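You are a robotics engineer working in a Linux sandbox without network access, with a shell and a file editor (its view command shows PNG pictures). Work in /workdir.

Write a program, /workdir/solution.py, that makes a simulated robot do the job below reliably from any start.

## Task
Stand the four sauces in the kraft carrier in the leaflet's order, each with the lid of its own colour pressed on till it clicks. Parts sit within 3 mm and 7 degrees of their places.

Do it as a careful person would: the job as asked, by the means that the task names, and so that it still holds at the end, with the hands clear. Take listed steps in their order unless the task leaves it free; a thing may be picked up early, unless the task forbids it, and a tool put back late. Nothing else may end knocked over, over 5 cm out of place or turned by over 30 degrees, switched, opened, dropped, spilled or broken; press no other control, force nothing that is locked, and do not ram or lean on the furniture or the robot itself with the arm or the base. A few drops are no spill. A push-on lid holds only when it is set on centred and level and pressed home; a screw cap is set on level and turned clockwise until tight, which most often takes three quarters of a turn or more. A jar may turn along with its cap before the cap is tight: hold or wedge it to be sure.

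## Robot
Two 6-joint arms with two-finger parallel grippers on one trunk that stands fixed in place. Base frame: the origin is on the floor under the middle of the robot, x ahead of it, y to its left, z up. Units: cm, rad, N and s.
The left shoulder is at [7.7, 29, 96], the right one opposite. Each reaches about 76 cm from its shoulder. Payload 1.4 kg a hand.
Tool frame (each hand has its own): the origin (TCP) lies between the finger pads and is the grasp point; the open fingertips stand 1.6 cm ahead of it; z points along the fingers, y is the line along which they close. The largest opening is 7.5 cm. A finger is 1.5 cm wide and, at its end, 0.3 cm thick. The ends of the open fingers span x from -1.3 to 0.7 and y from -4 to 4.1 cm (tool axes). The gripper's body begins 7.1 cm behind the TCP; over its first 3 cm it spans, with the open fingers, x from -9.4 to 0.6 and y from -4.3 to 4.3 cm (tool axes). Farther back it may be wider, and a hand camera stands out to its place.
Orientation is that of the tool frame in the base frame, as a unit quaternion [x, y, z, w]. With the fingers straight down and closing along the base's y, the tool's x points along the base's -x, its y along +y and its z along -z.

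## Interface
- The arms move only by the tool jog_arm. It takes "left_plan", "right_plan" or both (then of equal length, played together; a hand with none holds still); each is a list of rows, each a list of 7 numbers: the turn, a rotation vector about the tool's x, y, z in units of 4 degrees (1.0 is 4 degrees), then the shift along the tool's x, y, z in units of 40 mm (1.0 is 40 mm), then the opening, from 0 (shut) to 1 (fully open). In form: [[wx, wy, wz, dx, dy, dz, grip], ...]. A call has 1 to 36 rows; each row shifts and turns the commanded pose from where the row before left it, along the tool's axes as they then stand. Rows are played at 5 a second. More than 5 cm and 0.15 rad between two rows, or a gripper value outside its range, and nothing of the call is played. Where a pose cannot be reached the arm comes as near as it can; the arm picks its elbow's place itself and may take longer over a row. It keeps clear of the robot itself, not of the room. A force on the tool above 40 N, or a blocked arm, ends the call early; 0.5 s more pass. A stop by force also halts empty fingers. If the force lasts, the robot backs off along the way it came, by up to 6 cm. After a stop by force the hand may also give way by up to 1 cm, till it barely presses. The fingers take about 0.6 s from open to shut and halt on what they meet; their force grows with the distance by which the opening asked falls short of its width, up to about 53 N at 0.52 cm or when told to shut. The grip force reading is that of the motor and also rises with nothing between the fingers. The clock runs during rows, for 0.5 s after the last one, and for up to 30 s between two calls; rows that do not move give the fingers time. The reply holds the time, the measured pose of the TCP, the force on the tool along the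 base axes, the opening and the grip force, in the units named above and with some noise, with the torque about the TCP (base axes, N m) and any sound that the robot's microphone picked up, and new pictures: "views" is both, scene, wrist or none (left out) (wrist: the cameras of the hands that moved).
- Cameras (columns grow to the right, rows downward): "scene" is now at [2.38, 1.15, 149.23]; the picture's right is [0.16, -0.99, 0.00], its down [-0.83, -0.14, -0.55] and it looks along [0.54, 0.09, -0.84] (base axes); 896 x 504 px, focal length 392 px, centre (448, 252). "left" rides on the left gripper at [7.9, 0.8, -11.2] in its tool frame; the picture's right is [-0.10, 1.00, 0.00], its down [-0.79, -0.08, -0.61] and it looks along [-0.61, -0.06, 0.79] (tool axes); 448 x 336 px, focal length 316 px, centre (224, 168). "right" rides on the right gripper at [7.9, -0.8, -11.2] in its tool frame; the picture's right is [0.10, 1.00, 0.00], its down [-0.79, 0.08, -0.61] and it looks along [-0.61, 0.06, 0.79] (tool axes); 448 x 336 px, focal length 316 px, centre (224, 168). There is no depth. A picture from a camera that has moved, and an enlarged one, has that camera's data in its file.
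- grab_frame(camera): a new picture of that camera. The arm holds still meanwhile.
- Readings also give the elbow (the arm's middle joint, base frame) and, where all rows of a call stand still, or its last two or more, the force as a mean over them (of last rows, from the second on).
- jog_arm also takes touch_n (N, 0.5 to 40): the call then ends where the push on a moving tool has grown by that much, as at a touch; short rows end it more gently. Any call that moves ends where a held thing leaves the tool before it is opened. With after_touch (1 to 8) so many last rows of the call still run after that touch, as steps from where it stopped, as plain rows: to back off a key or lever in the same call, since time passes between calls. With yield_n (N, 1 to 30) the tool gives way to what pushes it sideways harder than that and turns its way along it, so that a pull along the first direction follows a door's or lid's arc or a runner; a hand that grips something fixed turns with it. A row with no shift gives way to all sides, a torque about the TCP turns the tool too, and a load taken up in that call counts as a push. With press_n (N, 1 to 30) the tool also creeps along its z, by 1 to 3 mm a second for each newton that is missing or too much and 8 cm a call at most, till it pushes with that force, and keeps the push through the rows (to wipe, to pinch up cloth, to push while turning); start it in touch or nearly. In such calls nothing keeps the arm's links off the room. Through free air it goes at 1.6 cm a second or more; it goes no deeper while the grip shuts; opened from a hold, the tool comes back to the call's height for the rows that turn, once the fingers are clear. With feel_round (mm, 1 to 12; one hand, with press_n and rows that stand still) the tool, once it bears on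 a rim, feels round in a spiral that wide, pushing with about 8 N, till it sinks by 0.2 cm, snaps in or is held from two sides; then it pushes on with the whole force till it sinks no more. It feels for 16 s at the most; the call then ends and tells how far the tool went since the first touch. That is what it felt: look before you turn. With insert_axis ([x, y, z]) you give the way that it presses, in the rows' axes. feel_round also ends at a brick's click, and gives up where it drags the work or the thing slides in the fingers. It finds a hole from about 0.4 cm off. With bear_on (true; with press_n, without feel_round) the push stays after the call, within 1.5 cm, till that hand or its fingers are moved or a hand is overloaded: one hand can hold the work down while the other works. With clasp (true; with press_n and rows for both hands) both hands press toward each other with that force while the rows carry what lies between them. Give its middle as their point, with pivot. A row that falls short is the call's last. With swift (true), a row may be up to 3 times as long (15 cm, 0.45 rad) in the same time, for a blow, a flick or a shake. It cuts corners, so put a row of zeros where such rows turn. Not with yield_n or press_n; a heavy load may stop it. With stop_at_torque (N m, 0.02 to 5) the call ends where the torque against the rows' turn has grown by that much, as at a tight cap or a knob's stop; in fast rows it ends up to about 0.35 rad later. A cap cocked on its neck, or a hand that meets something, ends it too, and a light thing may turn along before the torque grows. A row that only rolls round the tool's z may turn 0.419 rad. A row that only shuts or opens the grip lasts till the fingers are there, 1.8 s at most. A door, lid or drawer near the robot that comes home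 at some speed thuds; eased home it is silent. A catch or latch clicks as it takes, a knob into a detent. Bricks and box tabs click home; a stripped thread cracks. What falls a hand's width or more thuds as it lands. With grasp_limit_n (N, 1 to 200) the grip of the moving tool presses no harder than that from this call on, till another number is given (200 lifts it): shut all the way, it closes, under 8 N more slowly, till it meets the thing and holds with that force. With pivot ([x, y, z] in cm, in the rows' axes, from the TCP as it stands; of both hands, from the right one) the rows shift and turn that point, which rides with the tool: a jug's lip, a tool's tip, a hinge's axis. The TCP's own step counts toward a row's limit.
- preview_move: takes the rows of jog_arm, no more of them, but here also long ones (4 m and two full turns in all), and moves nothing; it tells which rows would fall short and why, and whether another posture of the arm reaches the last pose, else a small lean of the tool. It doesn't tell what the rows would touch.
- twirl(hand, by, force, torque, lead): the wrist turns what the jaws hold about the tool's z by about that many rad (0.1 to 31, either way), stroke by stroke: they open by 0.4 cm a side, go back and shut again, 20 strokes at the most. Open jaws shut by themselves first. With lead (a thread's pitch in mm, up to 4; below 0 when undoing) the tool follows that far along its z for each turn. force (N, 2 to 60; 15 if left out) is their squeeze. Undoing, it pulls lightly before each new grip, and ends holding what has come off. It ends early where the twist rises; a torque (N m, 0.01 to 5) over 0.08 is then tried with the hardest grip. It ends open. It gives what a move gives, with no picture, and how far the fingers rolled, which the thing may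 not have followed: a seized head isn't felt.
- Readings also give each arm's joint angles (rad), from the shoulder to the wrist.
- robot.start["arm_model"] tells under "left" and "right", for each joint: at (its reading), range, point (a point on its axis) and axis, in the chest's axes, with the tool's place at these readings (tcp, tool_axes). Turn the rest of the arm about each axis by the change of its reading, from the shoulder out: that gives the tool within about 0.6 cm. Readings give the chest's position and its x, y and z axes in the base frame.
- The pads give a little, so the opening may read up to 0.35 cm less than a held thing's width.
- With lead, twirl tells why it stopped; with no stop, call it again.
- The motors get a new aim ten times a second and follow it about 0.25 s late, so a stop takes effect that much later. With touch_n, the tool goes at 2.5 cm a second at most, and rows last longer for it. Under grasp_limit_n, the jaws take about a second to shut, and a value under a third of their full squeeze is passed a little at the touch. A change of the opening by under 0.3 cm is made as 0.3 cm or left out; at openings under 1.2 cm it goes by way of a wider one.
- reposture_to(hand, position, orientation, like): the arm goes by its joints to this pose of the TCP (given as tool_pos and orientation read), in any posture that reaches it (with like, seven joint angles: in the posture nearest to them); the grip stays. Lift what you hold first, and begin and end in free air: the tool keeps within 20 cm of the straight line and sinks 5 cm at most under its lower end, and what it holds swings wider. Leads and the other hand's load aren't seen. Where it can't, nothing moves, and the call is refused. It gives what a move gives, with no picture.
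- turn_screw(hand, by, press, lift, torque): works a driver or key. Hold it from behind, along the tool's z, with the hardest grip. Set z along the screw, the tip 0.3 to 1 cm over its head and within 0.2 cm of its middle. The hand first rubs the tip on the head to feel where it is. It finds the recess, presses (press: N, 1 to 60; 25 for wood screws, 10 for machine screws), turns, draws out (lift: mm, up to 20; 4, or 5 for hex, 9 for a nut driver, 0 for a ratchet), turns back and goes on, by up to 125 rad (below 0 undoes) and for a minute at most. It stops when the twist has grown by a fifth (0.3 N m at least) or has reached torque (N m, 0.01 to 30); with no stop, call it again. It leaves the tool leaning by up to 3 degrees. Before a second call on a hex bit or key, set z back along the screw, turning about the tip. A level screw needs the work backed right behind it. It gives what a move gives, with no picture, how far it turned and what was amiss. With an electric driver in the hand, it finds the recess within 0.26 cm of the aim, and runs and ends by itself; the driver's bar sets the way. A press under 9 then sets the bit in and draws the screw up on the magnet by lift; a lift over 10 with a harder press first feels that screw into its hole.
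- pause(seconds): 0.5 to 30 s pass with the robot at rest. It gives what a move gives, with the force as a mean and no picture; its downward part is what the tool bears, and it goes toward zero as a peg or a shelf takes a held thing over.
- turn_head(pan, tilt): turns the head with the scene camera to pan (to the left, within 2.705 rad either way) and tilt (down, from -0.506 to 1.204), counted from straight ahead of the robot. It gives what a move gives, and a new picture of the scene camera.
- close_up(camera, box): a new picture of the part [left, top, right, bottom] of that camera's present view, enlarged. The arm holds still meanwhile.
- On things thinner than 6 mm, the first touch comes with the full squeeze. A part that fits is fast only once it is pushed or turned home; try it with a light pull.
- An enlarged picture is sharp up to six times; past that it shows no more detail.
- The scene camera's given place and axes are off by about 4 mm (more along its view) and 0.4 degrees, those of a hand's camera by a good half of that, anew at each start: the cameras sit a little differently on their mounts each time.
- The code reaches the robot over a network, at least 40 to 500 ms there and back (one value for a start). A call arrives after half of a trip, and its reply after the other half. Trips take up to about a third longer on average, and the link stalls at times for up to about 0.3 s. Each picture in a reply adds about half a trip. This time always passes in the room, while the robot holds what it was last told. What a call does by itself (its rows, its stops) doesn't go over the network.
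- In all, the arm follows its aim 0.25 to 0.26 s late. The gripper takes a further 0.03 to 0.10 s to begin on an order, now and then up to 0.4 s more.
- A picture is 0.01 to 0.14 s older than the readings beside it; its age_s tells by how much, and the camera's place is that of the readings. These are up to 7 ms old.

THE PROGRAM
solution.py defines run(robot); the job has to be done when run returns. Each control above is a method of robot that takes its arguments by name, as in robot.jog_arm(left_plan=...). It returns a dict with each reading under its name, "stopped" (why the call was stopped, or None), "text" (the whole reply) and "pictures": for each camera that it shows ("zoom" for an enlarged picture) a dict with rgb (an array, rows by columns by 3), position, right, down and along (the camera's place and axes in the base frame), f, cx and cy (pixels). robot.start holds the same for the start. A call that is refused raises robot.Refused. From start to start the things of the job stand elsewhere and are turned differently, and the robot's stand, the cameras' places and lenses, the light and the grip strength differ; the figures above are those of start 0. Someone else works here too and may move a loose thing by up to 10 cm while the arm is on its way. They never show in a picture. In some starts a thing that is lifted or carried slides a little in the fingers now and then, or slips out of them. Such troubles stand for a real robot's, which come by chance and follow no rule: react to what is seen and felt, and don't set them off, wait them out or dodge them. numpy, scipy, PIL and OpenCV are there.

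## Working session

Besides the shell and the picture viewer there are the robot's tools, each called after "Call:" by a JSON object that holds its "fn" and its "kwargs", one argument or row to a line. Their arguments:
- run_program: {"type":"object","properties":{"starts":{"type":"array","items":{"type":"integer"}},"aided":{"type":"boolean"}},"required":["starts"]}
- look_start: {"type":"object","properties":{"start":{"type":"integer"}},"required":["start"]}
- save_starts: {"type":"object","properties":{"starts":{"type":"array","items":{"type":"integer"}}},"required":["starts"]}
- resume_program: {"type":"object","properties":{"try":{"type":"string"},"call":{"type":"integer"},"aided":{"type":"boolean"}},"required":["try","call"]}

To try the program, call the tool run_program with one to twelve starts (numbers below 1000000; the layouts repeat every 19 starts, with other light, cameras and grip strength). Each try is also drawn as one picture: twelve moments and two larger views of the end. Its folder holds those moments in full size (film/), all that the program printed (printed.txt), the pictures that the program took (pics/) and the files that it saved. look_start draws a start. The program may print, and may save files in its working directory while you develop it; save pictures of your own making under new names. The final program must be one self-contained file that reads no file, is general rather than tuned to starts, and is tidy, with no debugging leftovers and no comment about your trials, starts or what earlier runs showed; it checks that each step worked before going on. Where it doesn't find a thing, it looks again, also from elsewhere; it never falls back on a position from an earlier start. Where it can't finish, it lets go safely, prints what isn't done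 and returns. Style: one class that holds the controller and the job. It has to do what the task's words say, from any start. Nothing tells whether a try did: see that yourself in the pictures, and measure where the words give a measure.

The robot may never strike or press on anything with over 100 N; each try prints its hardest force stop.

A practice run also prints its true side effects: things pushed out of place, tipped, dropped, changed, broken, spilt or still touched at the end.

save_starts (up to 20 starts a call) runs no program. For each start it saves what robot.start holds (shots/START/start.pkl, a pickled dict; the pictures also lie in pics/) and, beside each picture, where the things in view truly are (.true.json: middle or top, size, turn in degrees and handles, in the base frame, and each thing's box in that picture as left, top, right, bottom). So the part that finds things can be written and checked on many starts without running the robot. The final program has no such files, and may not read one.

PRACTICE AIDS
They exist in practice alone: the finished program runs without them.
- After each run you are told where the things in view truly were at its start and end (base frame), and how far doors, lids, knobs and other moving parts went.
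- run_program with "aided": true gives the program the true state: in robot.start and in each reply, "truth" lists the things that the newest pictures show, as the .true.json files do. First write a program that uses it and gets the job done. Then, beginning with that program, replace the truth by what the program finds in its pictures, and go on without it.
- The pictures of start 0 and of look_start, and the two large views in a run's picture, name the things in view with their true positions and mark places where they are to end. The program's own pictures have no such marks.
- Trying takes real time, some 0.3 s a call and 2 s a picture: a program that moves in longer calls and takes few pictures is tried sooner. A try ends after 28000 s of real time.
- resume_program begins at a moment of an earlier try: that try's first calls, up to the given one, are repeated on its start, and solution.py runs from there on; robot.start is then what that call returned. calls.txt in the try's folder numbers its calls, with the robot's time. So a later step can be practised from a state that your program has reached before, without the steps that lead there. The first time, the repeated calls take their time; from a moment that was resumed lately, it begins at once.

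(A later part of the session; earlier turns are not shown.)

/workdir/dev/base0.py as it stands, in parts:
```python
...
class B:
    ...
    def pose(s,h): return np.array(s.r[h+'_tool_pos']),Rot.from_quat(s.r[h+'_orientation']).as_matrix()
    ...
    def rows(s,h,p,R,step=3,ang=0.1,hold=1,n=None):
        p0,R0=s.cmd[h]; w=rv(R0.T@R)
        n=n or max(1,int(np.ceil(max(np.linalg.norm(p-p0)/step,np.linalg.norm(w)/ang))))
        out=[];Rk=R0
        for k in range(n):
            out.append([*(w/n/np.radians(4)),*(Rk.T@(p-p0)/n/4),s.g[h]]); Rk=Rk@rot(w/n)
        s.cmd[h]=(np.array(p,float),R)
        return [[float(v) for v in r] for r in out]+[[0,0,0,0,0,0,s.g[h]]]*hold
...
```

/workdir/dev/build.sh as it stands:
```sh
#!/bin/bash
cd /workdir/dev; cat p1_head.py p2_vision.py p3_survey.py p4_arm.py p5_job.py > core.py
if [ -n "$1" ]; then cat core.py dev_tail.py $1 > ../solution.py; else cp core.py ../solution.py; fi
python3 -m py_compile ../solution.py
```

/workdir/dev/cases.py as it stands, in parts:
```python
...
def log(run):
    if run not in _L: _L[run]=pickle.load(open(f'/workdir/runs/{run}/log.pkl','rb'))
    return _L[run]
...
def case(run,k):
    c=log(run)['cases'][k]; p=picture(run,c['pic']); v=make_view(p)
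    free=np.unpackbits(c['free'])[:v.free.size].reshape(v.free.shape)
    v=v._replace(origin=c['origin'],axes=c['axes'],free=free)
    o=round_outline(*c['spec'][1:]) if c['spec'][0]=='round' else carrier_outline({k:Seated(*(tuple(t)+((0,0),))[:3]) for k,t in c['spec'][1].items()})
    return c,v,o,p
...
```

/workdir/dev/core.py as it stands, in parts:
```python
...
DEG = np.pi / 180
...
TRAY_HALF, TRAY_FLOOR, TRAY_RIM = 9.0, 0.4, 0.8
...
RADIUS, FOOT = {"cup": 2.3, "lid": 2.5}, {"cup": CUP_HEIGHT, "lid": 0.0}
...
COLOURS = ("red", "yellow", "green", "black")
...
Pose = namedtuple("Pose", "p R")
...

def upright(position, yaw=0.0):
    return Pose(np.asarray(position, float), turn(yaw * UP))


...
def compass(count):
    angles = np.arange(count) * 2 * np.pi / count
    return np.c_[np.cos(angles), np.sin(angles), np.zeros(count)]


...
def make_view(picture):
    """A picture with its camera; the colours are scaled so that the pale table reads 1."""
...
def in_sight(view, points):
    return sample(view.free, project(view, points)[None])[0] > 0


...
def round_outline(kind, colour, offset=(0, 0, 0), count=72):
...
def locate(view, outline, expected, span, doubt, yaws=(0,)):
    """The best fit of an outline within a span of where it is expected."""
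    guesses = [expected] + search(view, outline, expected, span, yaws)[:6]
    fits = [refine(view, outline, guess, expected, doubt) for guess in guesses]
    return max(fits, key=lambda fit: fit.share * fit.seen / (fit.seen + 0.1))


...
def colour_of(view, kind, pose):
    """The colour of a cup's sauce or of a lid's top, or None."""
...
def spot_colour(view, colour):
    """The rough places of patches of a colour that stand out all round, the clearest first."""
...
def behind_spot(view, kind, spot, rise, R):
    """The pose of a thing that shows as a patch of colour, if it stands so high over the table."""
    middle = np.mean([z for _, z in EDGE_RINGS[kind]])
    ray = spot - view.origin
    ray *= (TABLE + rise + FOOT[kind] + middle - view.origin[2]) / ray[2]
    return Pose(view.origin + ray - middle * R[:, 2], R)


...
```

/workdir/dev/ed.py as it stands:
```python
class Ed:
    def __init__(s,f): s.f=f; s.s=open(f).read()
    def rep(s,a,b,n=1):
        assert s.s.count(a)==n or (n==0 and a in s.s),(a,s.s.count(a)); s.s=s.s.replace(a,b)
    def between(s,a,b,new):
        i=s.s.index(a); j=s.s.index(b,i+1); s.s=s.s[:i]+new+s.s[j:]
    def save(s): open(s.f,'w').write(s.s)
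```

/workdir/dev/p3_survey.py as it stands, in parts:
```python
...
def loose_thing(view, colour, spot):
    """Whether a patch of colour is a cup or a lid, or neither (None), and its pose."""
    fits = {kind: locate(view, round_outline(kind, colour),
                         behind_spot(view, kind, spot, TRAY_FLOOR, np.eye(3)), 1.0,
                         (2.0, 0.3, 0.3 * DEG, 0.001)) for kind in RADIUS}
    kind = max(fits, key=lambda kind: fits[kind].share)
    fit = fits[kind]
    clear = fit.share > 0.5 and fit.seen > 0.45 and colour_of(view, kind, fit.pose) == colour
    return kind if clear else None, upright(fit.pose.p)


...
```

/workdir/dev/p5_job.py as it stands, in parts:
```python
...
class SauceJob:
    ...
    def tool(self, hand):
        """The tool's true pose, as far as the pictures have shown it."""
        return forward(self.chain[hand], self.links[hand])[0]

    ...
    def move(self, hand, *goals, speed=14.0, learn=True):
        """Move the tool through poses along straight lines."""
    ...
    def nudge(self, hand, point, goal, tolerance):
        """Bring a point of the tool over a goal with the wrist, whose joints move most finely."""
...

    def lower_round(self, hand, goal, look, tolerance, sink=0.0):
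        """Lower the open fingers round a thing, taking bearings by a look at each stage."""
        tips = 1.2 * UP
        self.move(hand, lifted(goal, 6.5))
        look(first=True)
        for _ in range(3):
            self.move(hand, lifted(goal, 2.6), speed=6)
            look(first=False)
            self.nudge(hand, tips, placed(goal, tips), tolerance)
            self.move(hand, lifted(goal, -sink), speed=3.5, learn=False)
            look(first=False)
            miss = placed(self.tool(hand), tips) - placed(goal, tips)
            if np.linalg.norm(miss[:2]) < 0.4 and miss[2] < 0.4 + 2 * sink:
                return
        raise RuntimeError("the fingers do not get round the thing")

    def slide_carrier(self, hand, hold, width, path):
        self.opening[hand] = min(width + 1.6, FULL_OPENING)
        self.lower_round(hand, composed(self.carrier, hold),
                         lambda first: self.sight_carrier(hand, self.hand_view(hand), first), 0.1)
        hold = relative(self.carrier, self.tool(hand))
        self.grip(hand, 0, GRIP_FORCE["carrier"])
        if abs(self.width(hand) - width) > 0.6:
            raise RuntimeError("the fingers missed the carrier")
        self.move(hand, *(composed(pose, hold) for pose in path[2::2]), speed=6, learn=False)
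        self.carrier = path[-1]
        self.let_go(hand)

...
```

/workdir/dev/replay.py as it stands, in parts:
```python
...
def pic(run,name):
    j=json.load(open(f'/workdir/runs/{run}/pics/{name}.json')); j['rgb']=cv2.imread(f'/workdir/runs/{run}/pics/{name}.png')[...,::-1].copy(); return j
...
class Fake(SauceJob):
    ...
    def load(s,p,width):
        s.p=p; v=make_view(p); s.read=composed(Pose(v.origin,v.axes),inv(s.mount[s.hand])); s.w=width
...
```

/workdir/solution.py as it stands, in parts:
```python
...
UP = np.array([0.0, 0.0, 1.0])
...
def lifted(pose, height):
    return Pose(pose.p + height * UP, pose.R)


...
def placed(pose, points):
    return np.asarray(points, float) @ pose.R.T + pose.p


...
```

View /workdir/pics/b.png

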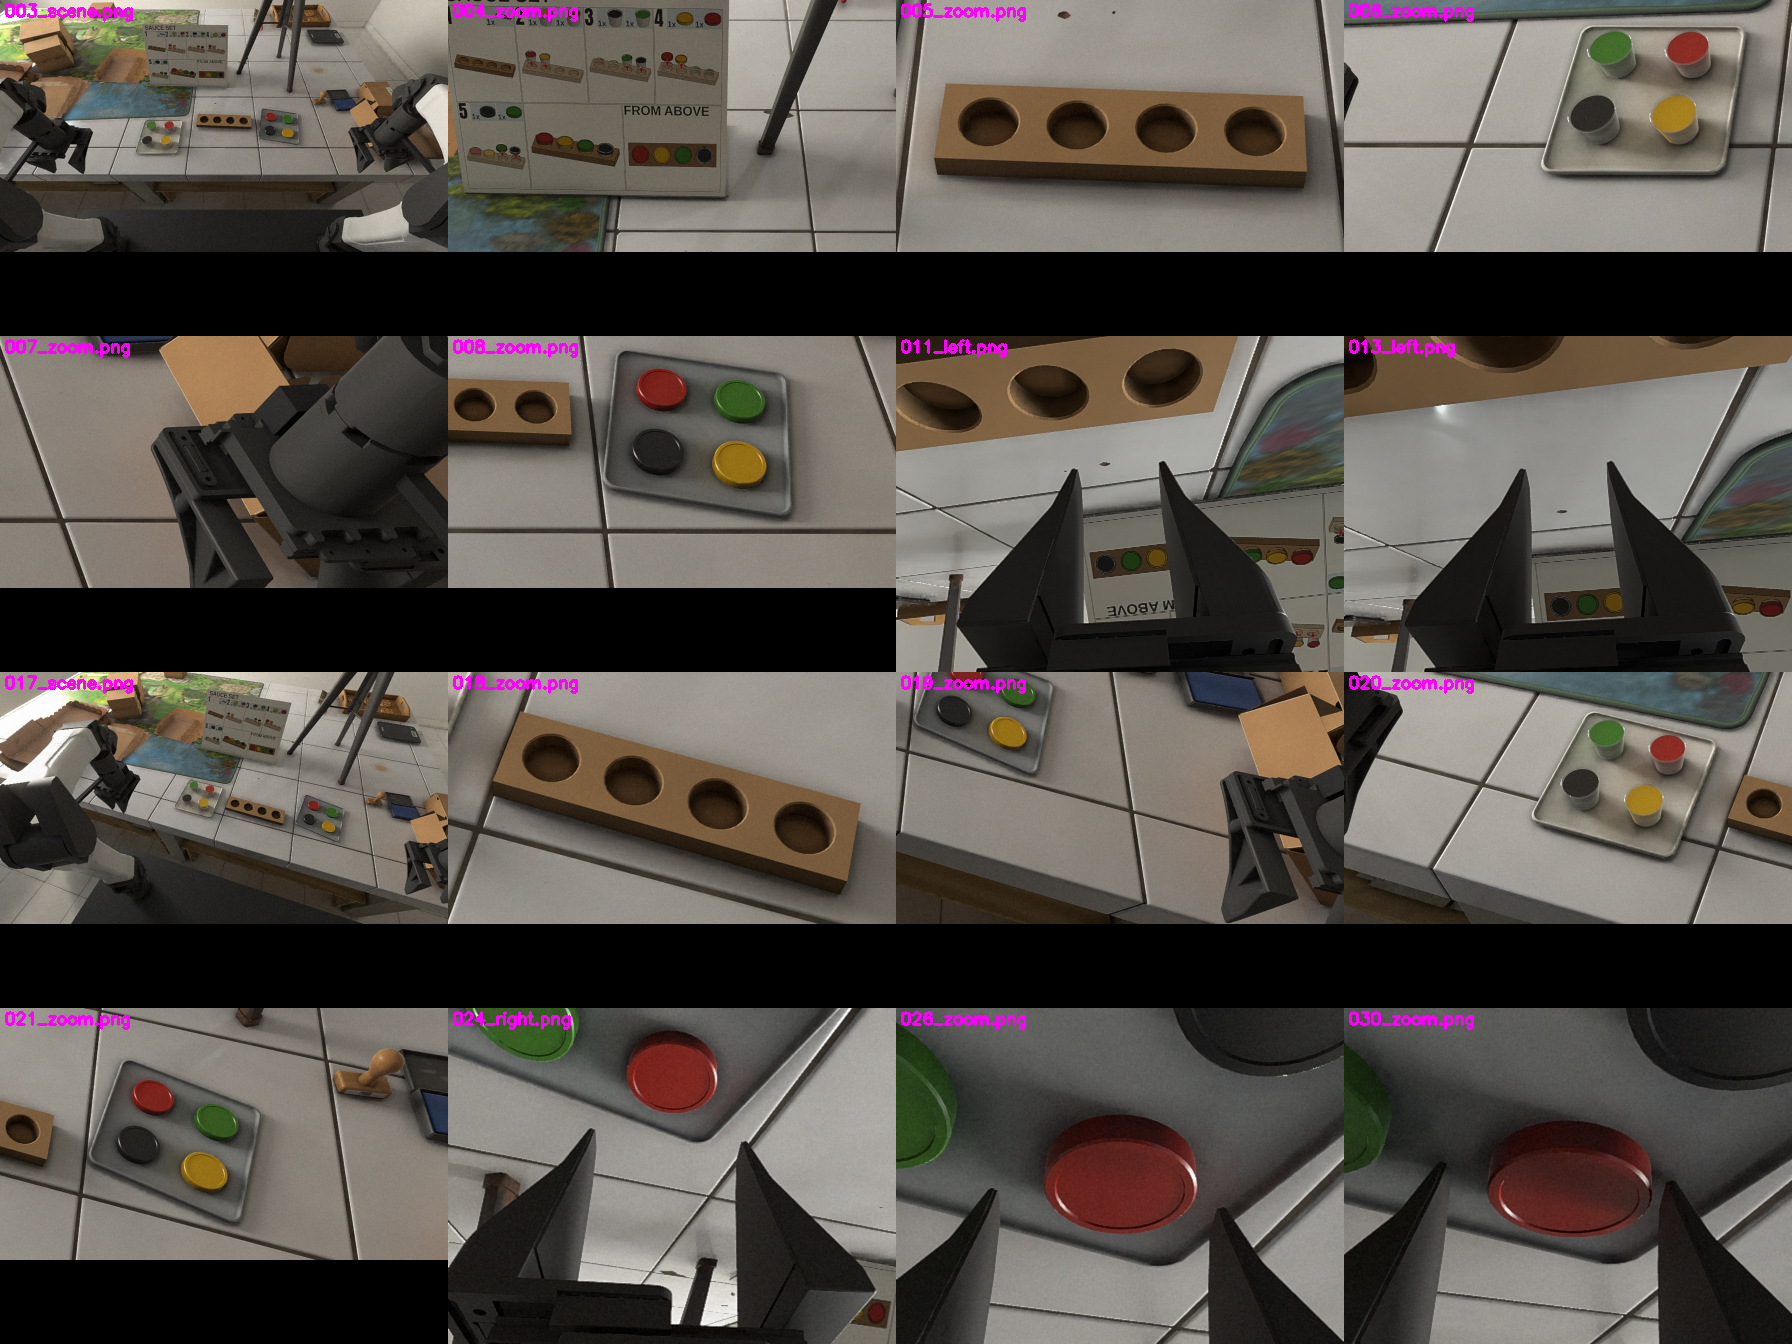

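```bash
cd /workdir/dev && cat > t43.py <<'EOF'
from replay import *
run='024_start114'
for head,zoom in (('003_scene','008_zoom'),('017_scene','021_zoom'),('017_scene','019_zoom')):
    H=make_view(pic(run,head)); V=make_view(pic(run,zoom))
    for col in COLOURS:
        for spot in spot_colour(H,col)[:6]:
            if spot[1]<-15 and spot[1]>-40 and in_sight(V,spot[None]).all():
                fits={k:locate(V,round_outline(k,col),behind_spot(V,k,spot,TRAY_FLOOR,np.eye(3)),1.0,(2.0,0.3,0.3*DEG,0.001)) for k in RADIUS}
                print(head,zoom,col,spot,'margin',in_sight(V,spot+4.5*compass(8)).all(),[(k,round(f.share,2),round(f.seen,2),f.pose.p,colour_of(V,k,f.pose)) for k,f in fits.items()])
    print([ (c,np.array(spot_colour(H,c))[:7,:2].tolist()) for c in ('red',)])
EOF
python3 t43.py
```

```text
003_scene 008_zoom red [ 59.25 -22.    78.3 ] margin True [('cup', np.float64(0.28), np.float64(1.0), array([ 58.57, -21.64,  79.84]), 'red'), ('lid', np.float64(0.66), np.float64(1.0), array([ 60.23, -22.62,  76.26]), 'red')]
003_scene 008_zoom yellow [ 50.   -28.25  78.3 ] margin True [('cup', np.float64(0.28), np.float64(1.0), array([ 49.23, -28.33,  79.83]), 'yellow'), ('lid', np.float64(0.64), np.float64(1.0), array([ 50.79, -28.89,  76.33]), 'yellow')]
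003_scene 008_zoom green [ 57.5  -29.75  78.3 ] margin True [('cup', np.float64(0.22), np.float64(1.0), array([ 56.36, -29.35,  79.8 ]), 'green'), ('lid', np.float64(0.7), np.float64(1.0), array([ 58.71, -30.47,  76.21]), 'green')]
003_scene 008_zoom black [ 51.  -20.5  78.3] margin True [('cup', np.float64(0.33), np.float64(1.0), array([ 50.99, -20.17,  79.85]), 'black'), ('lid', np.float64(0.67), np.float64(1.0), array([ 52.39, -21.11,  76.26]), 'black')]
[('red', [[59.25, -22.0], [54.25, 25.25]])]
017_scene 021_zoom red [ 59.  -22.   78.3] margin True [('cup', np.float64(0.21), np.float64(1.0), array([ 58.45, -21.55,  79.84]), 'red'), ('lid', np.float64(0.49), np.float64(1.0), array([ 60.15, -22.62,  76.26]), 'red')]
017_scene 021_zoom yellow [ 49.75 -28.25  78.3 ] margin True [('cup', np.float64(0.25), np.float64(1.0), array([ 48.75, -27.83,  79.81]), 'yellow'), ('lid', np.float64(0.54), np.float64(1.0), array([ 50.7 , -28.87,  76.36]), 'yellow')]
017_scene 021_zoom green [ 57.5  -29.75  78.3 ] margin True [('cup', np.float64(0.26), np.float64(1.0), array([ 56.27, -29.31,  79.81]), 'green'), ('lid', np.float64(0.62), np.float64(1.0), array([ 58.64, -30.47,  76.21]), 'green')]
017_scene 021_zoom black [ 51.   -20.75  78.3 ] margin True [('cup', np.float64(0.29), np.float64(1.0), array([ 50.92, -20.11,  79.85]), 'black'), ('lid', np.float64(0.67), np.float64(1.0), array([ 52.3 , -21.1 ,  76.27]), 'black')]
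[('red', [[59.0, -22.0], [54.25, 25.0]])]
017_scene 019_zoom yellow [ 49.75 -28.25  78.3 ] margin True [('cup', np.float64(0.29), np.float64(1.0), array([ 49.23, -28.27,  79.82]), 'yellow'), ('lid', np.float64(0.55), np.float64(1.0), array([ 50.71, -28.88,  76.35]), 'yellow')]
017_scene 019_zoom green [ 57.5  -29.75  78.3 ] margin False [('cup', np.float64(0.26), np.float64(1.0), array([ 56.29, -29.3 ,  79.82]), 'green'), ('lid', np.float64(0.6), np.float64(1.0), array([ 58.65, -30.47,  76.21]), 'green')]
017_scene 019_zoom black [ 51.   -20.75  78.3 ] margin True [('cup', np.float64(0.36), np.float64(1.0), array([ 50.92, -20.13,  79.85]), 'black'), ('lid', np.float64(0.59), np.float64(1.0), array([ 52.32, -21.11,  76.26]), 'black')]
[('red', [[59.0, -22.0], [54.25, 25.0]])]
```

```bash
cd /workdir/dev && cat > t44.py <<'EOF'
from cases import *
import os
from multiprocessing import Pool
def one(run):
    L=log(run); C=L['cases']; rows=[]; k=0
    while k<len(C):
        if C[k]['who'] in('loose_thing','<dictcomp>') and k+1<len(C) and C[k+1]['who']==C[k]['who']:
            j=k if C[k]['fit'][1]>=C[k+1]['fit'][1] else k+1; c=C[j]; kind,col=c['spec'][1:]
            name=[n for n in c['T'] if n.startswith(col) and (('sauce lid' in n) if kind=='lid' else 'portion' in n)]
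            t=c['T'][name[0]] if name else None
            off=np.linalg.norm(np.array(t['centre'][:2])-c['fit'][0][0][:2]) if t else -1
            ok=True
            if off>1.5 and c['fit'][1]>0.25:
                _,v,o,p=case(run,j); ok=colour_of(v,kind,Pose(*c['fit'][0]))==col
            if ok and c['fit'][2]>0.45: rows.append((round(float(c['fit'][1]),2),kind,col,round(float(off),1),t and t['tilt'],run,j))
            k+=2
        else: k+=1
    return rows
runs=[os.path.basename(d) for d in sorted(glob.glob('/workdir/runs/0*_start*')) if int(os.path.basename(d)[:3])>=14 and os.path.exists(d+'/log.pkl')]
with Pool(8) as P: R=sum(P.map(one,runs),[])
good=sorted(r for r in R if 0<=r[3]<=1.5 and r[4]<4); bad=sorted((r for r in R if r[3]>1.5),reverse=True); tilt=sorted((r for r in R if 0<=r[3]<=1.5 and r[4]>=4),reverse=True)
for kind in RADIUS:
    g=[r for r in good if r[1]==kind]; print(kind,len(g),np.percentile([r[0] for r in g],[0.5,2,10,50])); print(*g[:6],sep='\n')
print('false',len(bad)); print(*bad[:14],sep='\n'); print('tilted',len(tilt)); print(*tilt[:10],sep='\n')
EOF
time python3 t44.py
```

```text
cup 637 [0.59 0.68 0.75 0.85]
(0.53, 'cup', 'yellow', 0.8, 0, '014_start14', 87)
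(0.56, 'cup', 'yellow', 1.0, 0, '014_start14', 60)
(0.57, 'cup', 'yellow', 0.9, 0, '015_start23', 7)
(0.58, 'cup', 'yellow', 0.4, 0, '016_start19', 59)
(0.61, 'cup', 'yellow', 1.0, 0, '014_start14', 146)
(0.65, 'cup', 'yellow', 0.5, 0, '017_start19', 15)
lid 1387 [0.54 0.61 0.67 0.76]
(0.42, 'lid', 'yellow', 0.3, 0, '016_start19', 196)
(0.47, 'lid', 'yellow', 0.4, 0, '016_start19', 187)
(0.48, 'lid', 'yellow', 0.7, 0, '014_start15', 47)
(0.5, 'lid', 'yellow', 0.2, 0, '014_start16', 75)
(0.51, 'lid', 'yellow', 1.0, 0, '014_start14', 145)
(0.53, 'lid', 'yellow', 0.4, 0, '016_start19', 203)
false 117
(0.38, 'cup', 'red', 21.1, 0, '016_start20', 208)
(0.38, 'cup', 'red', 21.0, 0, '016_start20', 219)
(0.36, 'cup', 'red', 21.1, 0, '016_start20', 239)
(0.36, 'cup', 'red', 20.8, 0, '016_start20', 199)
(0.33, 'cup', 'red', 20.8, 0, '016_start20', 230)
(0.32, 'cup', 'black', 88.5, 0, '017_start26', 32)
(0.32, 'cup', 'black', 84.9, 0, '023_start108', 28)
(0.32, 'cup', 'black', 82.2, 0, '015_start25', 92)
(0.32, 'cup', 'black', 71.8, 80, '017_start21', 168)
(0.32, 'cup', 'black', 49.3, 0, '014_start6', 161)
(0.28, 'cup', 'black', 87.0, 0, '015_start24', 15)
(0.28, 'cup', 'black', 84.6, 0, '023_start108', 118)
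(0.28, 'cup', 'black', 82.4, 0, '015_start25', 15)
(0.26, 'cup', 'black', 85.4, 0, '019_start108', 3)
tilted 6
(0.77, 'lid', 'red', 0.7, 180, '017_start20', 368)
(0.73, 'lid', 'red', 0.6, 180, '017_start20', 212)
(0.67, 'lid', 'red', 0.7, 180, '017_start20', 315)
(0.63, 'lid', 'red', 0.5, 180, '017_start20', 249)
(0.62, 'lid', 'red', 0.5, 180, '017_start20', 423)
(0.22, 'cup', 'green', 0.4, 80, '016_start33', 188)
real	0m4.189s
user	0m2.149s
sys	0m4.684s
```

```bash
cd /workdir && python3 - <<'EOF'
import glob,json
for f in sorted(glob.glob('runs/024_start113/pics/*scene.json')):
    j=json.load(open(f)); print(f[-14:],[round(a,2) for a in j['along']])
EOF
ls runs/024_start113/pics | grep png | tr '\n' ' ' | sed 's/.png//g'
```

```text
000_scene.json [0.51, -0.0, -0.86]
004_scene.json [0.58, -0.0, -0.81]
026_scene.json [0.58, -0.0, -0.81]
058_scene.json [0.58, -0.0, -0.81]
089_scene.json [0.58, -0.0, -0.81]
100_scene.json [0.56, 0.17, -0.81]
128_scene.json [0.58, -0.0, -0.81]
161_scene.json [0.58, -0.0, -0.81]
194_scene.json [0.58, -0.0, -0.81]
226_scene.json [0.58, -0.0, -0.81]
256_scene.json [0.58, -0.0, -0.81]
277_scene.json [0.56, 0.17, -0.81]
305_scene.json [0.58, -0.0, -0.81]
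000_left 000_right 000_scene 004_scene 005_zoom 006_zoom 007_zoom 008_zoom 011_left 013_left 018_left 026_scene 027_zoom 028_zoom 029_zoom 032_left 034_zoom 039_zoom 042_zoom 046_left 048_zoom 053_zoom 058_scene 059_zoom 060_zoom 061_zoom 064_left 066_zoom 070_zoom 072_zoom 076_left 079_zoom 084_zoom 089_scene 090_zoom 091_zoom 092_zoom 094_left 097_zoom 100_scene 101_zoom 102_zoom 103_zoom 105_left 108_zoom 111_zoom 113_zoom 117_left 119_zoom 123_zoom 128_scene 129_zoom 130_zoom 131_zoom 133_left 135_zoom 139_zoom 141_zoom 144_zoom 147_zoom 150_left 152_zoom 156_zoom 161_scene 162_zoom 163_zoom 165_right 167_zoom 171_zoom 173_zoom 176_right 178_zoom 184_zoom 194_scene 195_zoom 196_zoom 198_right 200_zoom 202_zoom 204_zoom 208_right 210_zoom 214_zoom 226_scene 227_zoom 228_zoom 230_right 232_zoom 234_zoom 236_zoom 240_right 242_zoom 245_zoom 256_scene 257_zoom 258_zoom 260_right 262_zoom 264_zoom 266_zoom 268_zoom 270_zoom 274_zoom 277_scene 278_zoom 279_zoom 281_right 283_zoom 285_zoom 287_zoom 290_right 293_zoom 295_zoom 305_scene 306_zoom 
```

```bash
cd /workdir && python3 - <<'EOF'
import cv2,glob,numpy as np,json
names='257_zoom 258_zoom 260_right 262_zoom 264_zoom 266_zoom 268_zoom 270_zoom 274_zoom 281_right 283_zoom 285_zoom'.split()
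ims=[]
for n in names:
    p=f'runs/024_start113/pics/{n}'; j=json.load(open(p+'.json')); print(n,np.round(j['position'],2),np.round(j['along'],3))
    i=cv2.imread(p+'.png'); s=min(448/i.shape[1],336/i.shape[0]); i=cv2.resize(i,None,fx=s,fy=s,interpolation=cv2.INTER_AREA)
    W=np.zeros((336,448,3),np.uint8); W[:i.shape[0],:i.shape[1]]=i[:336,:448]; cv2.putText(W,n,(4,16),0,.55,(255,0,255),2); ims.append(W)
cv2.imwrite('/workdir/pics/b.png',np.vstack([np.hstack(ims[k:k+4]) for k in range(0,12,4)]))
EOF
```

```text
257_zoom [ 2.7400e+00 -1.0000e-02  1.4953e+02] [ 0.582 -0.001 -0.813]
258_zoom [ 2.7400e+00 -1.0000e-02  1.4953e+02] [ 0.582 -0.001 -0.813]
260_right [ 28.87 -26.54  92.76] [ 0.815  0.207 -0.541]
262_zoom [ 28.88 -27.11  87.64] [ 0.832  0.248 -0.496]
264_zoom [ 28.6  -26.93  85.65] [ 0.826  0.24  -0.511]
266_zoom [ 29.08 -26.75  88.12] [ 0.834  0.25  -0.493]
268_zoom [ 28.62 -26.8   85.67] [ 0.824  0.246 -0.51 ]
270_zoom [ 29.3  -26.7   88.17] [ 0.836  0.238 -0.494]
274_zoom [ 28.63 -26.88  85.67] [ 0.824  0.244 -0.511]
281_right [ 29.25 -26.55  92.62] [ 0.818  0.208 -0.536]
283_zoom [ 28.84 -26.9   87.69] [ 0.836  0.239 -0.493]
285_zoom [ 28.78 -26.92  85.63] [ 0.83   0.236 -0.505]
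```

View /workdir/pics/b.png

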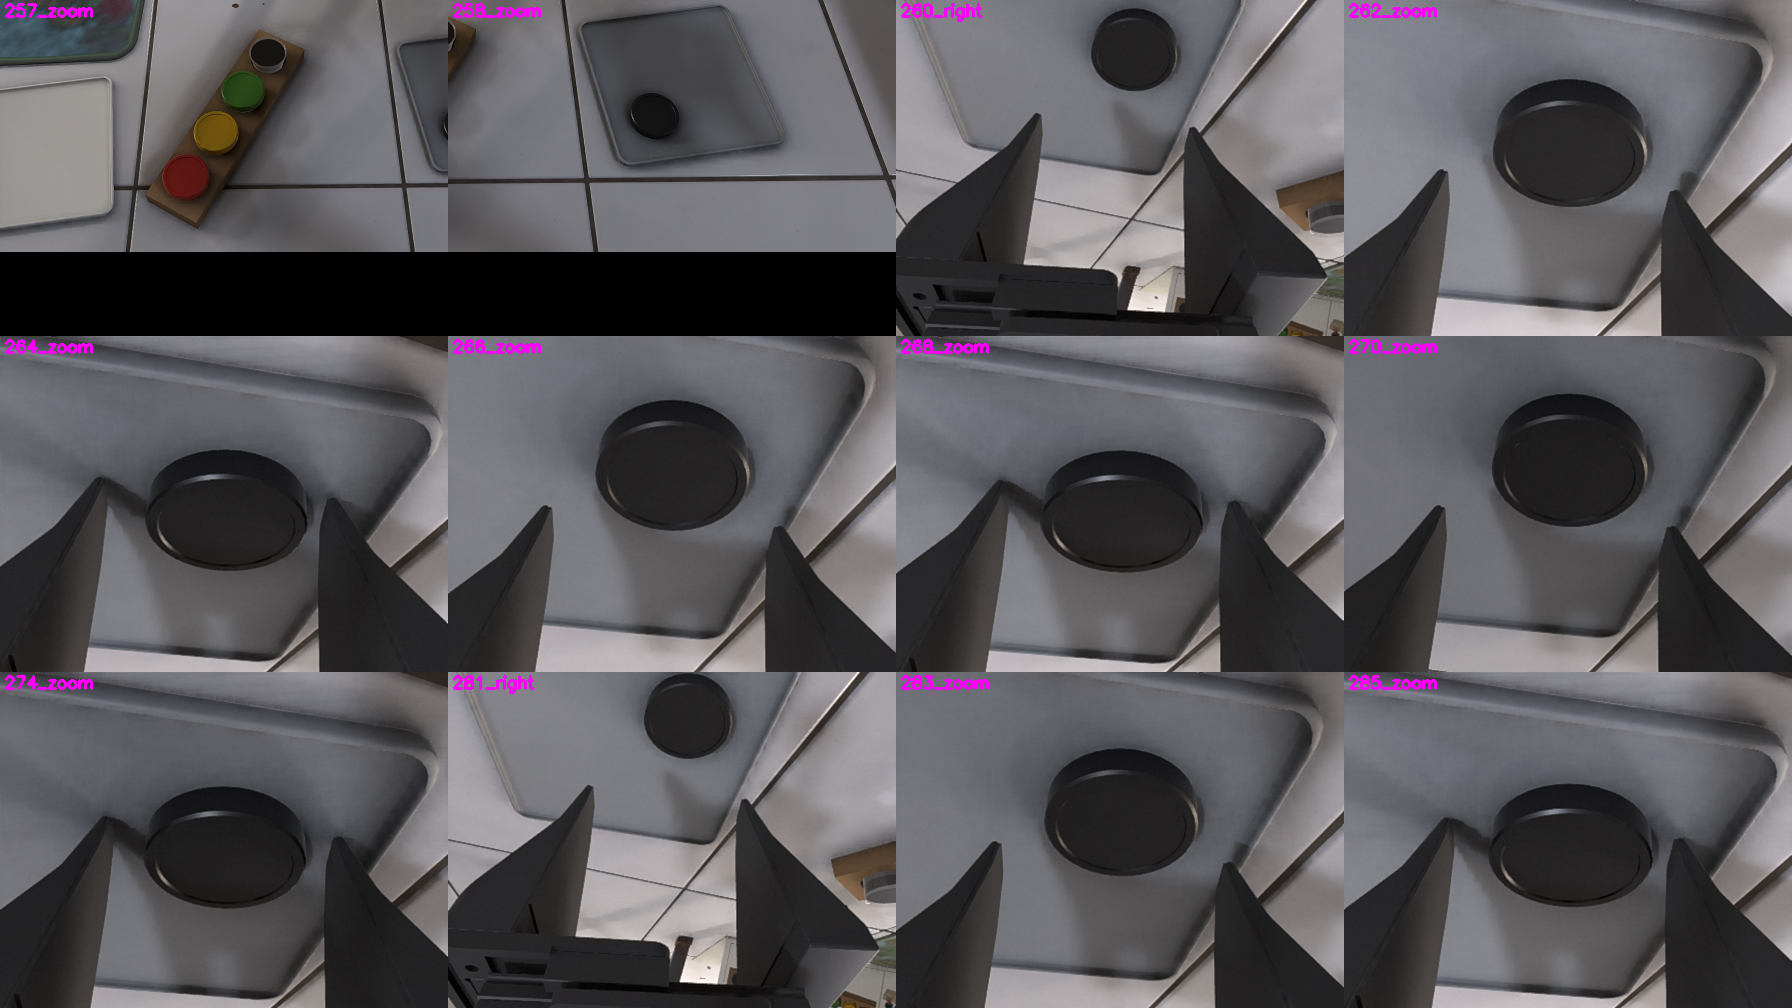

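```bash
cd /workdir/dev && cat > /tmp/edit6.py <<'EOF'
from ed import Ed
e=Ed('/workdir/dev/p5_job.py')
e.between('    def lower_round(','    def slide_carrier(','''    def lower_round(self, hand, goal, look, tolerance, sink=0.0):
        """Lower the open fingers round a thing, taking bearings by a look at each stage.

        A further try aims off by a part of what the last one missed by.
        """
        tips, aim = 1.2 * UP, goal
        self.move(hand, lifted(goal, 6.5))
        look(first=True)
        for _ in range(3):
            self.move(hand, lifted(aim, 2.6), speed=6)
            look(first=False)
            self.nudge(hand, tips, placed(aim, tips), tolerance)
            self.move(hand, lifted(aim, -sink), speed=3.5, learn=False)
            look(first=False)
            miss = placed(self.tool(hand), tips) - placed(goal, tips)
            if np.linalg.norm(miss[:2]) < 0.4 and miss[2] < 0.4 + 2 * sink:
                return
            aim = Pose(goal.p - np.clip(miss * [0.6, 0.6, 0], -0.25, 0.25), goal.R)
        raise RuntimeError("the fingers do not get round the thing")

''')
e.save()
e=Ed('/workdir/dev/p3_survey.py')
e.rep('clear = fit.share > 0.5 and','clear = fit.share > 0.44 and')
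e.save()
EOF
PYTHONPATH=/workdir/dev python3 /tmp/edit6.py && ./build.sh && cp ../solution.py final_v025.py && diff final_v024.py final_v025.py; awk 'length>100' ../solution.py
```

```text
413c413
<     clear = fit.share > 0.5 and fit.seen > 0.45 and colour_of(view, kind, fit.pose) == colour
---
>     clear = fit.share > 0.44 and fit.seen > 0.45 and colour_of(view, kind, fit.pose) == colour
1076,1077c1076,1080
<         """Lower the open fingers round a thing, taking bearings by a look at each stage."""
<         tips = 1.2 * UP
---
>         """Lower the open fingers round a thing, taking bearings by a look at each stage.
> 
>         A further try aims off by a part of what the last one missed by.
>         """
>         tips, aim = 1.2 * UP, goal
1081c1084
<             self.move(hand, lifted(goal, 2.6), speed=6)
---
>             self.move(hand, lifted(aim, 2.6), speed=6)
1083,1084c1086,1087
<             self.nudge(hand, tips, placed(goal, tips), tolerance)
<             self.move(hand, lifted(goal, -sink), speed=3.5, learn=False)
---
>             self.nudge(hand, tips, placed(aim, tips), tolerance)
>             self.move(hand, lifted(aim, -sink), speed=3.5, learn=False)
1088a1092
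>             aim = Pose(goal.p - np.clip(miss * [0.6, 0.6, 0], -0.25, 0.25), goal.R)
```

Call:
{"fn": "run_program", "kwargs": {
  "starts": [124,125,126,127,128,129,130,131,132,133,134,135]
}}

```text
start 124: the program ran to its end; ended at 247 s after 147 calls; force stops 0; side effects: none; picture: runs/025_start124/film.png
truly, at the start (base frame, cm): kraft cup carrier middle [52.9, -7.7, 77.0], turned -1.0 degrees; red chilli sauce portion middle [49.5, 7.4, 78.1], turned 8.0 degrees; yellow mustard sauce portion middle [40.3, 10.3, 78.1], turned -93.0 degrees; green herb sauce portion middle [48.8, 17.8, 78.1], turned -93.0 degrees; black soy sauce portion middle [40.8, 18.3, 78.1], turned -93.0 degrees; red sauce lid middle [53.4, -36.2, 76.9], turned -95.0 degrees; yellow sauce lid middle [44.8, -43.5, 76.9], turned -95.0 degrees; green sauce lid middle [52.8, -44.2, 76.9], turned -95.0 degrees; black sauce lid middle [45.4, -35.5, 76.9], turned -95.0 degrees; scalloped lunch box right front flap middle [32.2, -73.7, 89.9], turned to 82.6 degrees (shut 0.0, open 90.0); scalloped lunch box front wall middle [41.3, -70.2, 91.3], turned to 71.9 degrees (shut 0.0, open 90.0); scalloped lunch box right wall middle [31.4, -77.9, 84.5], turned to 69.4 degrees (shut 0.0, open 90.0); grey lid tray middle [49.1, -39.8, 76.4], turned -95.0 degrees; scalloped lunch box left front flap middle [50.6, -72.9, 90.0], turned to 82.5 degrees (shut 0.0, open 90.0); white cup tray middle [44.6, 14.1, 76.4], turned -93.0 degrees; scalloped lunch box left wall middle [51.8, -77.1, 84.5], turned to 69.0 degrees (shut 0.0, open 90.0)
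truly, at the end (base frame, cm): kraft cup carrier middle [40.2, -8.4, 77.0], turned 47.0 degrees; red chilli sauce portion middle [46.1, 8.5, 78.4], turned 39.0 degrees; yellow mustard sauce portion middle [40.4, 10.3, 78.1], turned -93.0 degrees; green herb sauce portion middle [48.8, 17.8, 78.1], turned -93.0 degrees; black soy sauce portion middle [40.8, 18.3, 78.1], turned -93.0 degrees; red sauce lid middle [53.4, -36.2, 76.9], turned -95.0 degrees; yellow sauce lid middle [44.8, -43.5, 76.9], turned -95.0 degrees; green sauce lid middle [52.8, -44.2, 76.9], turned -95.0 degrees; black sauce lid middle [45.4, -35.5, 76.9], turned -95.0 degrees; scalloped lunch box right front flap middle [32.2, -73.7, 89.9], turned to 82.6 degrees (shut 0.0, open 90.0); scalloped lunch box front wall middle [41.3, -70.2, 91.3], turned to 71.9 degrees (shut 0.0, open 90.0); grey lid tray middle [49.1, -39.8, 76.4], turned -95.0 degrees; scalloped lunch box right wall middle [31.4, -77.9, 84.5], turned to 69.4 degrees (shut 0.0, open 90.0); white cup tray middle [44.6, 14.0, 76.4], turned -93.0 degrees
truly, parts that move: scalloped lunch box right front flap turns from 0 (shut) to 90 (open) degrees: 82.6 at the start, 82.6 to 82.6 on the way, 82.6 at the end; scalloped lunch box front wall turns from 0 (shut) to 90 (open) degrees: 71.9 at the start, 71.9 to 71.9 on the way, 71.9 at the end; scalloped lunch box right wall turns from 0 (shut) to 90 (open) degrees: 69.4 at the start, 69.4 to 69.4 on the way, 69.4 at the end; scalloped lunch box left front flap turns from 0 (shut) to 90 (open) degrees: 82.5 at the start, 82.5 to 82.5 on the way, 82.5 at the end; scalloped lunch box left wall turns from 0 (shut) to 90 (open) degrees: 69 at the start, 69 to 69 on the way, 69 at the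 end; box blank right back flap turns from 0 (shut) to 90 (open) degrees: 0 at the start, 0 to 0 on the way, 0 at the end; sixth folded box blank right back flap turns from 0 (shut) to 90 (open) degrees: -0.3 at the start, -0.3 to -0.3 on the way, -0.3 at the end
Trouble: the red cup is not as it was in the fingers
Trouble: the red cup is not as it was in the fingers
Trouble: the carrier has been moved
Trouble: the red cup is not to be seen
Trouble: the red cup is not to be seen
Trouble: the red cup is not to be seen
Trouble: the red cup is not to be seen
Trouble: the red cup is not to be seen
Trouble: a thing leans otherwise than it did
Not done: the cup in pocket 1, the cup in pocket 2, the cup in pocket 3, the cup in pocket 4, the lid in pocket 1, the lid in pocket 2, the lid in pocket 3, the lid in pocket 4

start 125: the program ran to its end; ended at 593 s after 275 calls; force stops 0; side effects: none; picture: runs/025_start125/film.png
truly, at the start (base frame, cm): kraft cup carrier middle [42.5, -0.1, 77.0], turned -9.0 degrees; red chilli sauce portion middle [43.9, 14.1, 78.1], turned -85.0 degrees; yellow mustard sauce portion middle [36.0, 13.5, 78.1], turned -85.0 degrees; green herb sauce portion middle [45.4, 22.9, 78.1], turned 33.0 degrees; black soy sauce portion middle [35.3, 21.4, 78.1], turned -85.0 degrees; red sauce lid middle [50.5, -32.2, 76.9], turned -90.0 degrees; yellow sauce lid middle [42.4, -40.1, 76.9], turned -90.0 degrees; green sauce lid middle [50.4, -40.2, 76.9], turned -90.0 degrees; black sauce lid middle [42.5, -32.1, 76.9], turned -90.0 degrees; scalloped lunch box front wall middle [36.3, -65.2, 91.3], turned to 71.9 degrees (shut 0.0, open 90.0); scalloped lunch box right front flap middle [27.2, -68.7, 89.9],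 turned to 82.6 degrees (shut 0.0, open 90.0); scalloped lunch box right wall middle [26.5, -72.9, 84.5], turned to 69.4 degrees (shut 0.0, open 90.0); scalloped lunch box left front flap middle [45.6, -67.9, 90.0], turned to 82.5 degrees (shut 0.0, open 90.0); grey lid tray middle [46.4, -36.2, 76.4], turned -90.0 degrees; scalloped lunch box left wall middle [46.8, -72.1, 84.5], turned to 69.0 degrees (shut 0.0, open 90.0); white cup tray middle [39.6, 17.8, 76.4], turned -85.0 degrees
truly, at the end (base frame, cm): kraft cup carrier middle [38.3, -6.0, 77.0], turned 42.0 degrees; green herb sauce portion middle [40.7, -3.8, 78.0], turned 65.0 degrees; black soy sauce portion middle [45.3, 0.3, 78.0], turned -48.0 degrees; red sauce lid middle [31.4, -12.2, 79.4], turned -49.0 degrees; yellow sauce lid middle [36.1, -8.0, 79.4], turned -36.0 degrees; green sauce lid middle [40.7, -3.8, 79.4], turned -38.0 degrees; black sauce lid middle [45.3, 0.3, 79.4], turned -46.0 degrees; scalloped lunch box front wall middle [36.3, -65.2, 91.3], turned to 71.9 degrees (shut 0.0, open 90.0); scalloped lunch box right front flap middle [27.2, -68.7, 89.9], turned to 82.6 degrees (shut 0.0, open 90.0); grey lid tray middle [46.8, -35.6, 76.4], turned -91.0 degrees; scalloped lunch box right wall middle [26.5, -72.9, 84.5], turned to 69.4 degrees (shut 0.0, open 90.0); white cup tray middle [39.6, 17.8, 76.4], turned -85.0 degrees; rubber stamp middle [60.5, -59.5, 79.9], turned -82.0 degrees
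truly, parts that move: scalloped lunch box front wall turns from 0 (shut) to 90 (open) degrees: 71.9 at the start, 71.9 to 71.9 on the way, 71.9 at the end; scalloped lunch box right front flap turns from 0 (shut) to 90 (open) degrees: 82.6 at the start, 82.6 to 82.6 on the way, 82.6 at the end; scalloped lunch box right wall turns from 0 (shut) to 90 (open) degrees: 69.4 at the start, 69.4 to 69.4 on the way, 69.4 at the end; scalloped lunch box left front flap turns from 0 (shut) to 90 (open) degrees: 82.5 at the start, 82.5 to 82.5 on the way, 82.5 at the end; scalloped lunch box left wall turns from 0 (shut) to 90 (open) degrees: 69 at the start, 69 to 69 on the way, 69 at the end; box blank right back flap turns from 0 (shut) to 90 (open) degrees: 0 at the start, 0 to 0 on the way, 0 at the end; order box back wall turns from 0 (shut) to 90 (open) degrees: 90.7 at the start, 90.7 to 90.7 on the way, 90.7 at the end
Trouble: the carrier has been moved
All four sauces stand closed in order.

start 126: the program ran to its end; ended at 415 s after 251 calls; force stops 0; side effects: none; picture: runs/025_start126/film.png
truly, at the start (base frame, cm): kraft cup carrier middle [49.6, -3.9, 77.0], turned 142.0 degrees; red chilli sauce portion middle [42.8, 17.7, 78.1], turned -85.0 degrees; yellow mustard sauce portion middle [35.8, 20.2, 78.1], turned -91.0 degrees; green herb sauce portion middle [44.0, 28.0, 78.1], turned -91.0 degrees; black soy sauce portion middle [36.0, 28.2, 78.1], turned -91.0 degrees; red sauce lid middle [49.4, -27.9, 76.9], turned -88.0 degrees; yellow sauce lid middle [41.7, -36.2, 76.9], turned -88.0 degrees; green sauce lid middle [49.7, -35.9, 76.9], turned -88.0 degrees; black sauce lid middle [41.4, -28.2, 76.9], turned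 -88.0 degrees; white cup tray middle [39.9, 24.1, 76.4], turned -91.0 degrees; grey lid tray middle [45.5, -32.1, 76.4], turned -88.0 degrees
truly, at the end (base frame, cm): kraft cup carrier middle [39.3, 2.2, 77.0], turned 142.0 degrees; green herb sauce portion middle [41.8, 0.2, 78.0], turned -124.0 degrees; black soy sauce portion middle [46.7, -3.4, 78.0], turned -120.0 degrees; red sauce lid middle [31.9, 7.9, 79.4], turned 9.0 degrees; yellow sauce lid middle [36.8, 4.0, 79.4], turned -74.0 degrees; green sauce lid middle [41.8, 0.2, 79.4], turned -84.0 degrees; black sauce lid middle [46.7, -3.4, 79.4], turned -89.0 degrees; scalloped lunch box front wall middle [36.3, -60.2, 91.3], turned to 71.9 degrees (shut 0.0, open 90.0); scalloped lunch box right front flap middle [27.2, -63.7, 89.9], turned to 82.6 degrees (shut 0.0, open 90.0); scalloped lunch box right wall middle [26.5, -67.9, 84.5], turned to 69.4 degrees (shut 0.0, open 90.0); grey lid tray middle [45.7, -31.2, 76.4], turned -89.0 degrees; white cup tray middle [39.9, 24.1, 76.4], turned -91.0 degrees; scalloped lunch box left wall middle [46.8, -67.1, 84.5], turned to 69.0 degrees (shut 0.0, open 90.0); rubber stamp middle [60.5, -54.5, 79.9], turned -82.0 degrees
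truly, parts that move: scalloped lunch box front wall turns from 0 (shut) to 90 (open) degrees: 71.9 at the start, 71.9 to 71.9 on the way, 71.9 at the end; scalloped lunch box right front flap turns from 0 (shut) to 90 (open) degrees: 82.6 at the start, 82.6 to 82.6 on the way, 82.6 at the end; scalloped lunch box right wall turns from 0 (shut) to 90 (open) degrees: 69.4 at the start, 69.4 to 69.4 on the way, 69.4 at the end; scalloped lunch box left wall turns from 0 (shut) to 90 (open) degrees: 69 at the start, 69 to 69 on the way, 69 at the end; scalloped lunch box left front flap turns from 0 (shut) to 90 (open) degrees: 82.5 at the start, 82.5 to 82.5 on the way, 82.5 at the end; order box back wall turns from 0 (shut) to 90 (open) degrees: 90.7 at the start, 90.7 to 90.7 on the way, 90.7 at the end
All four sauces stand closed in order.

start 127: the program ran to its end; ended at 401 s after 250 calls; force stops 0; side effects: none; picture: runs/025_start127/film.png
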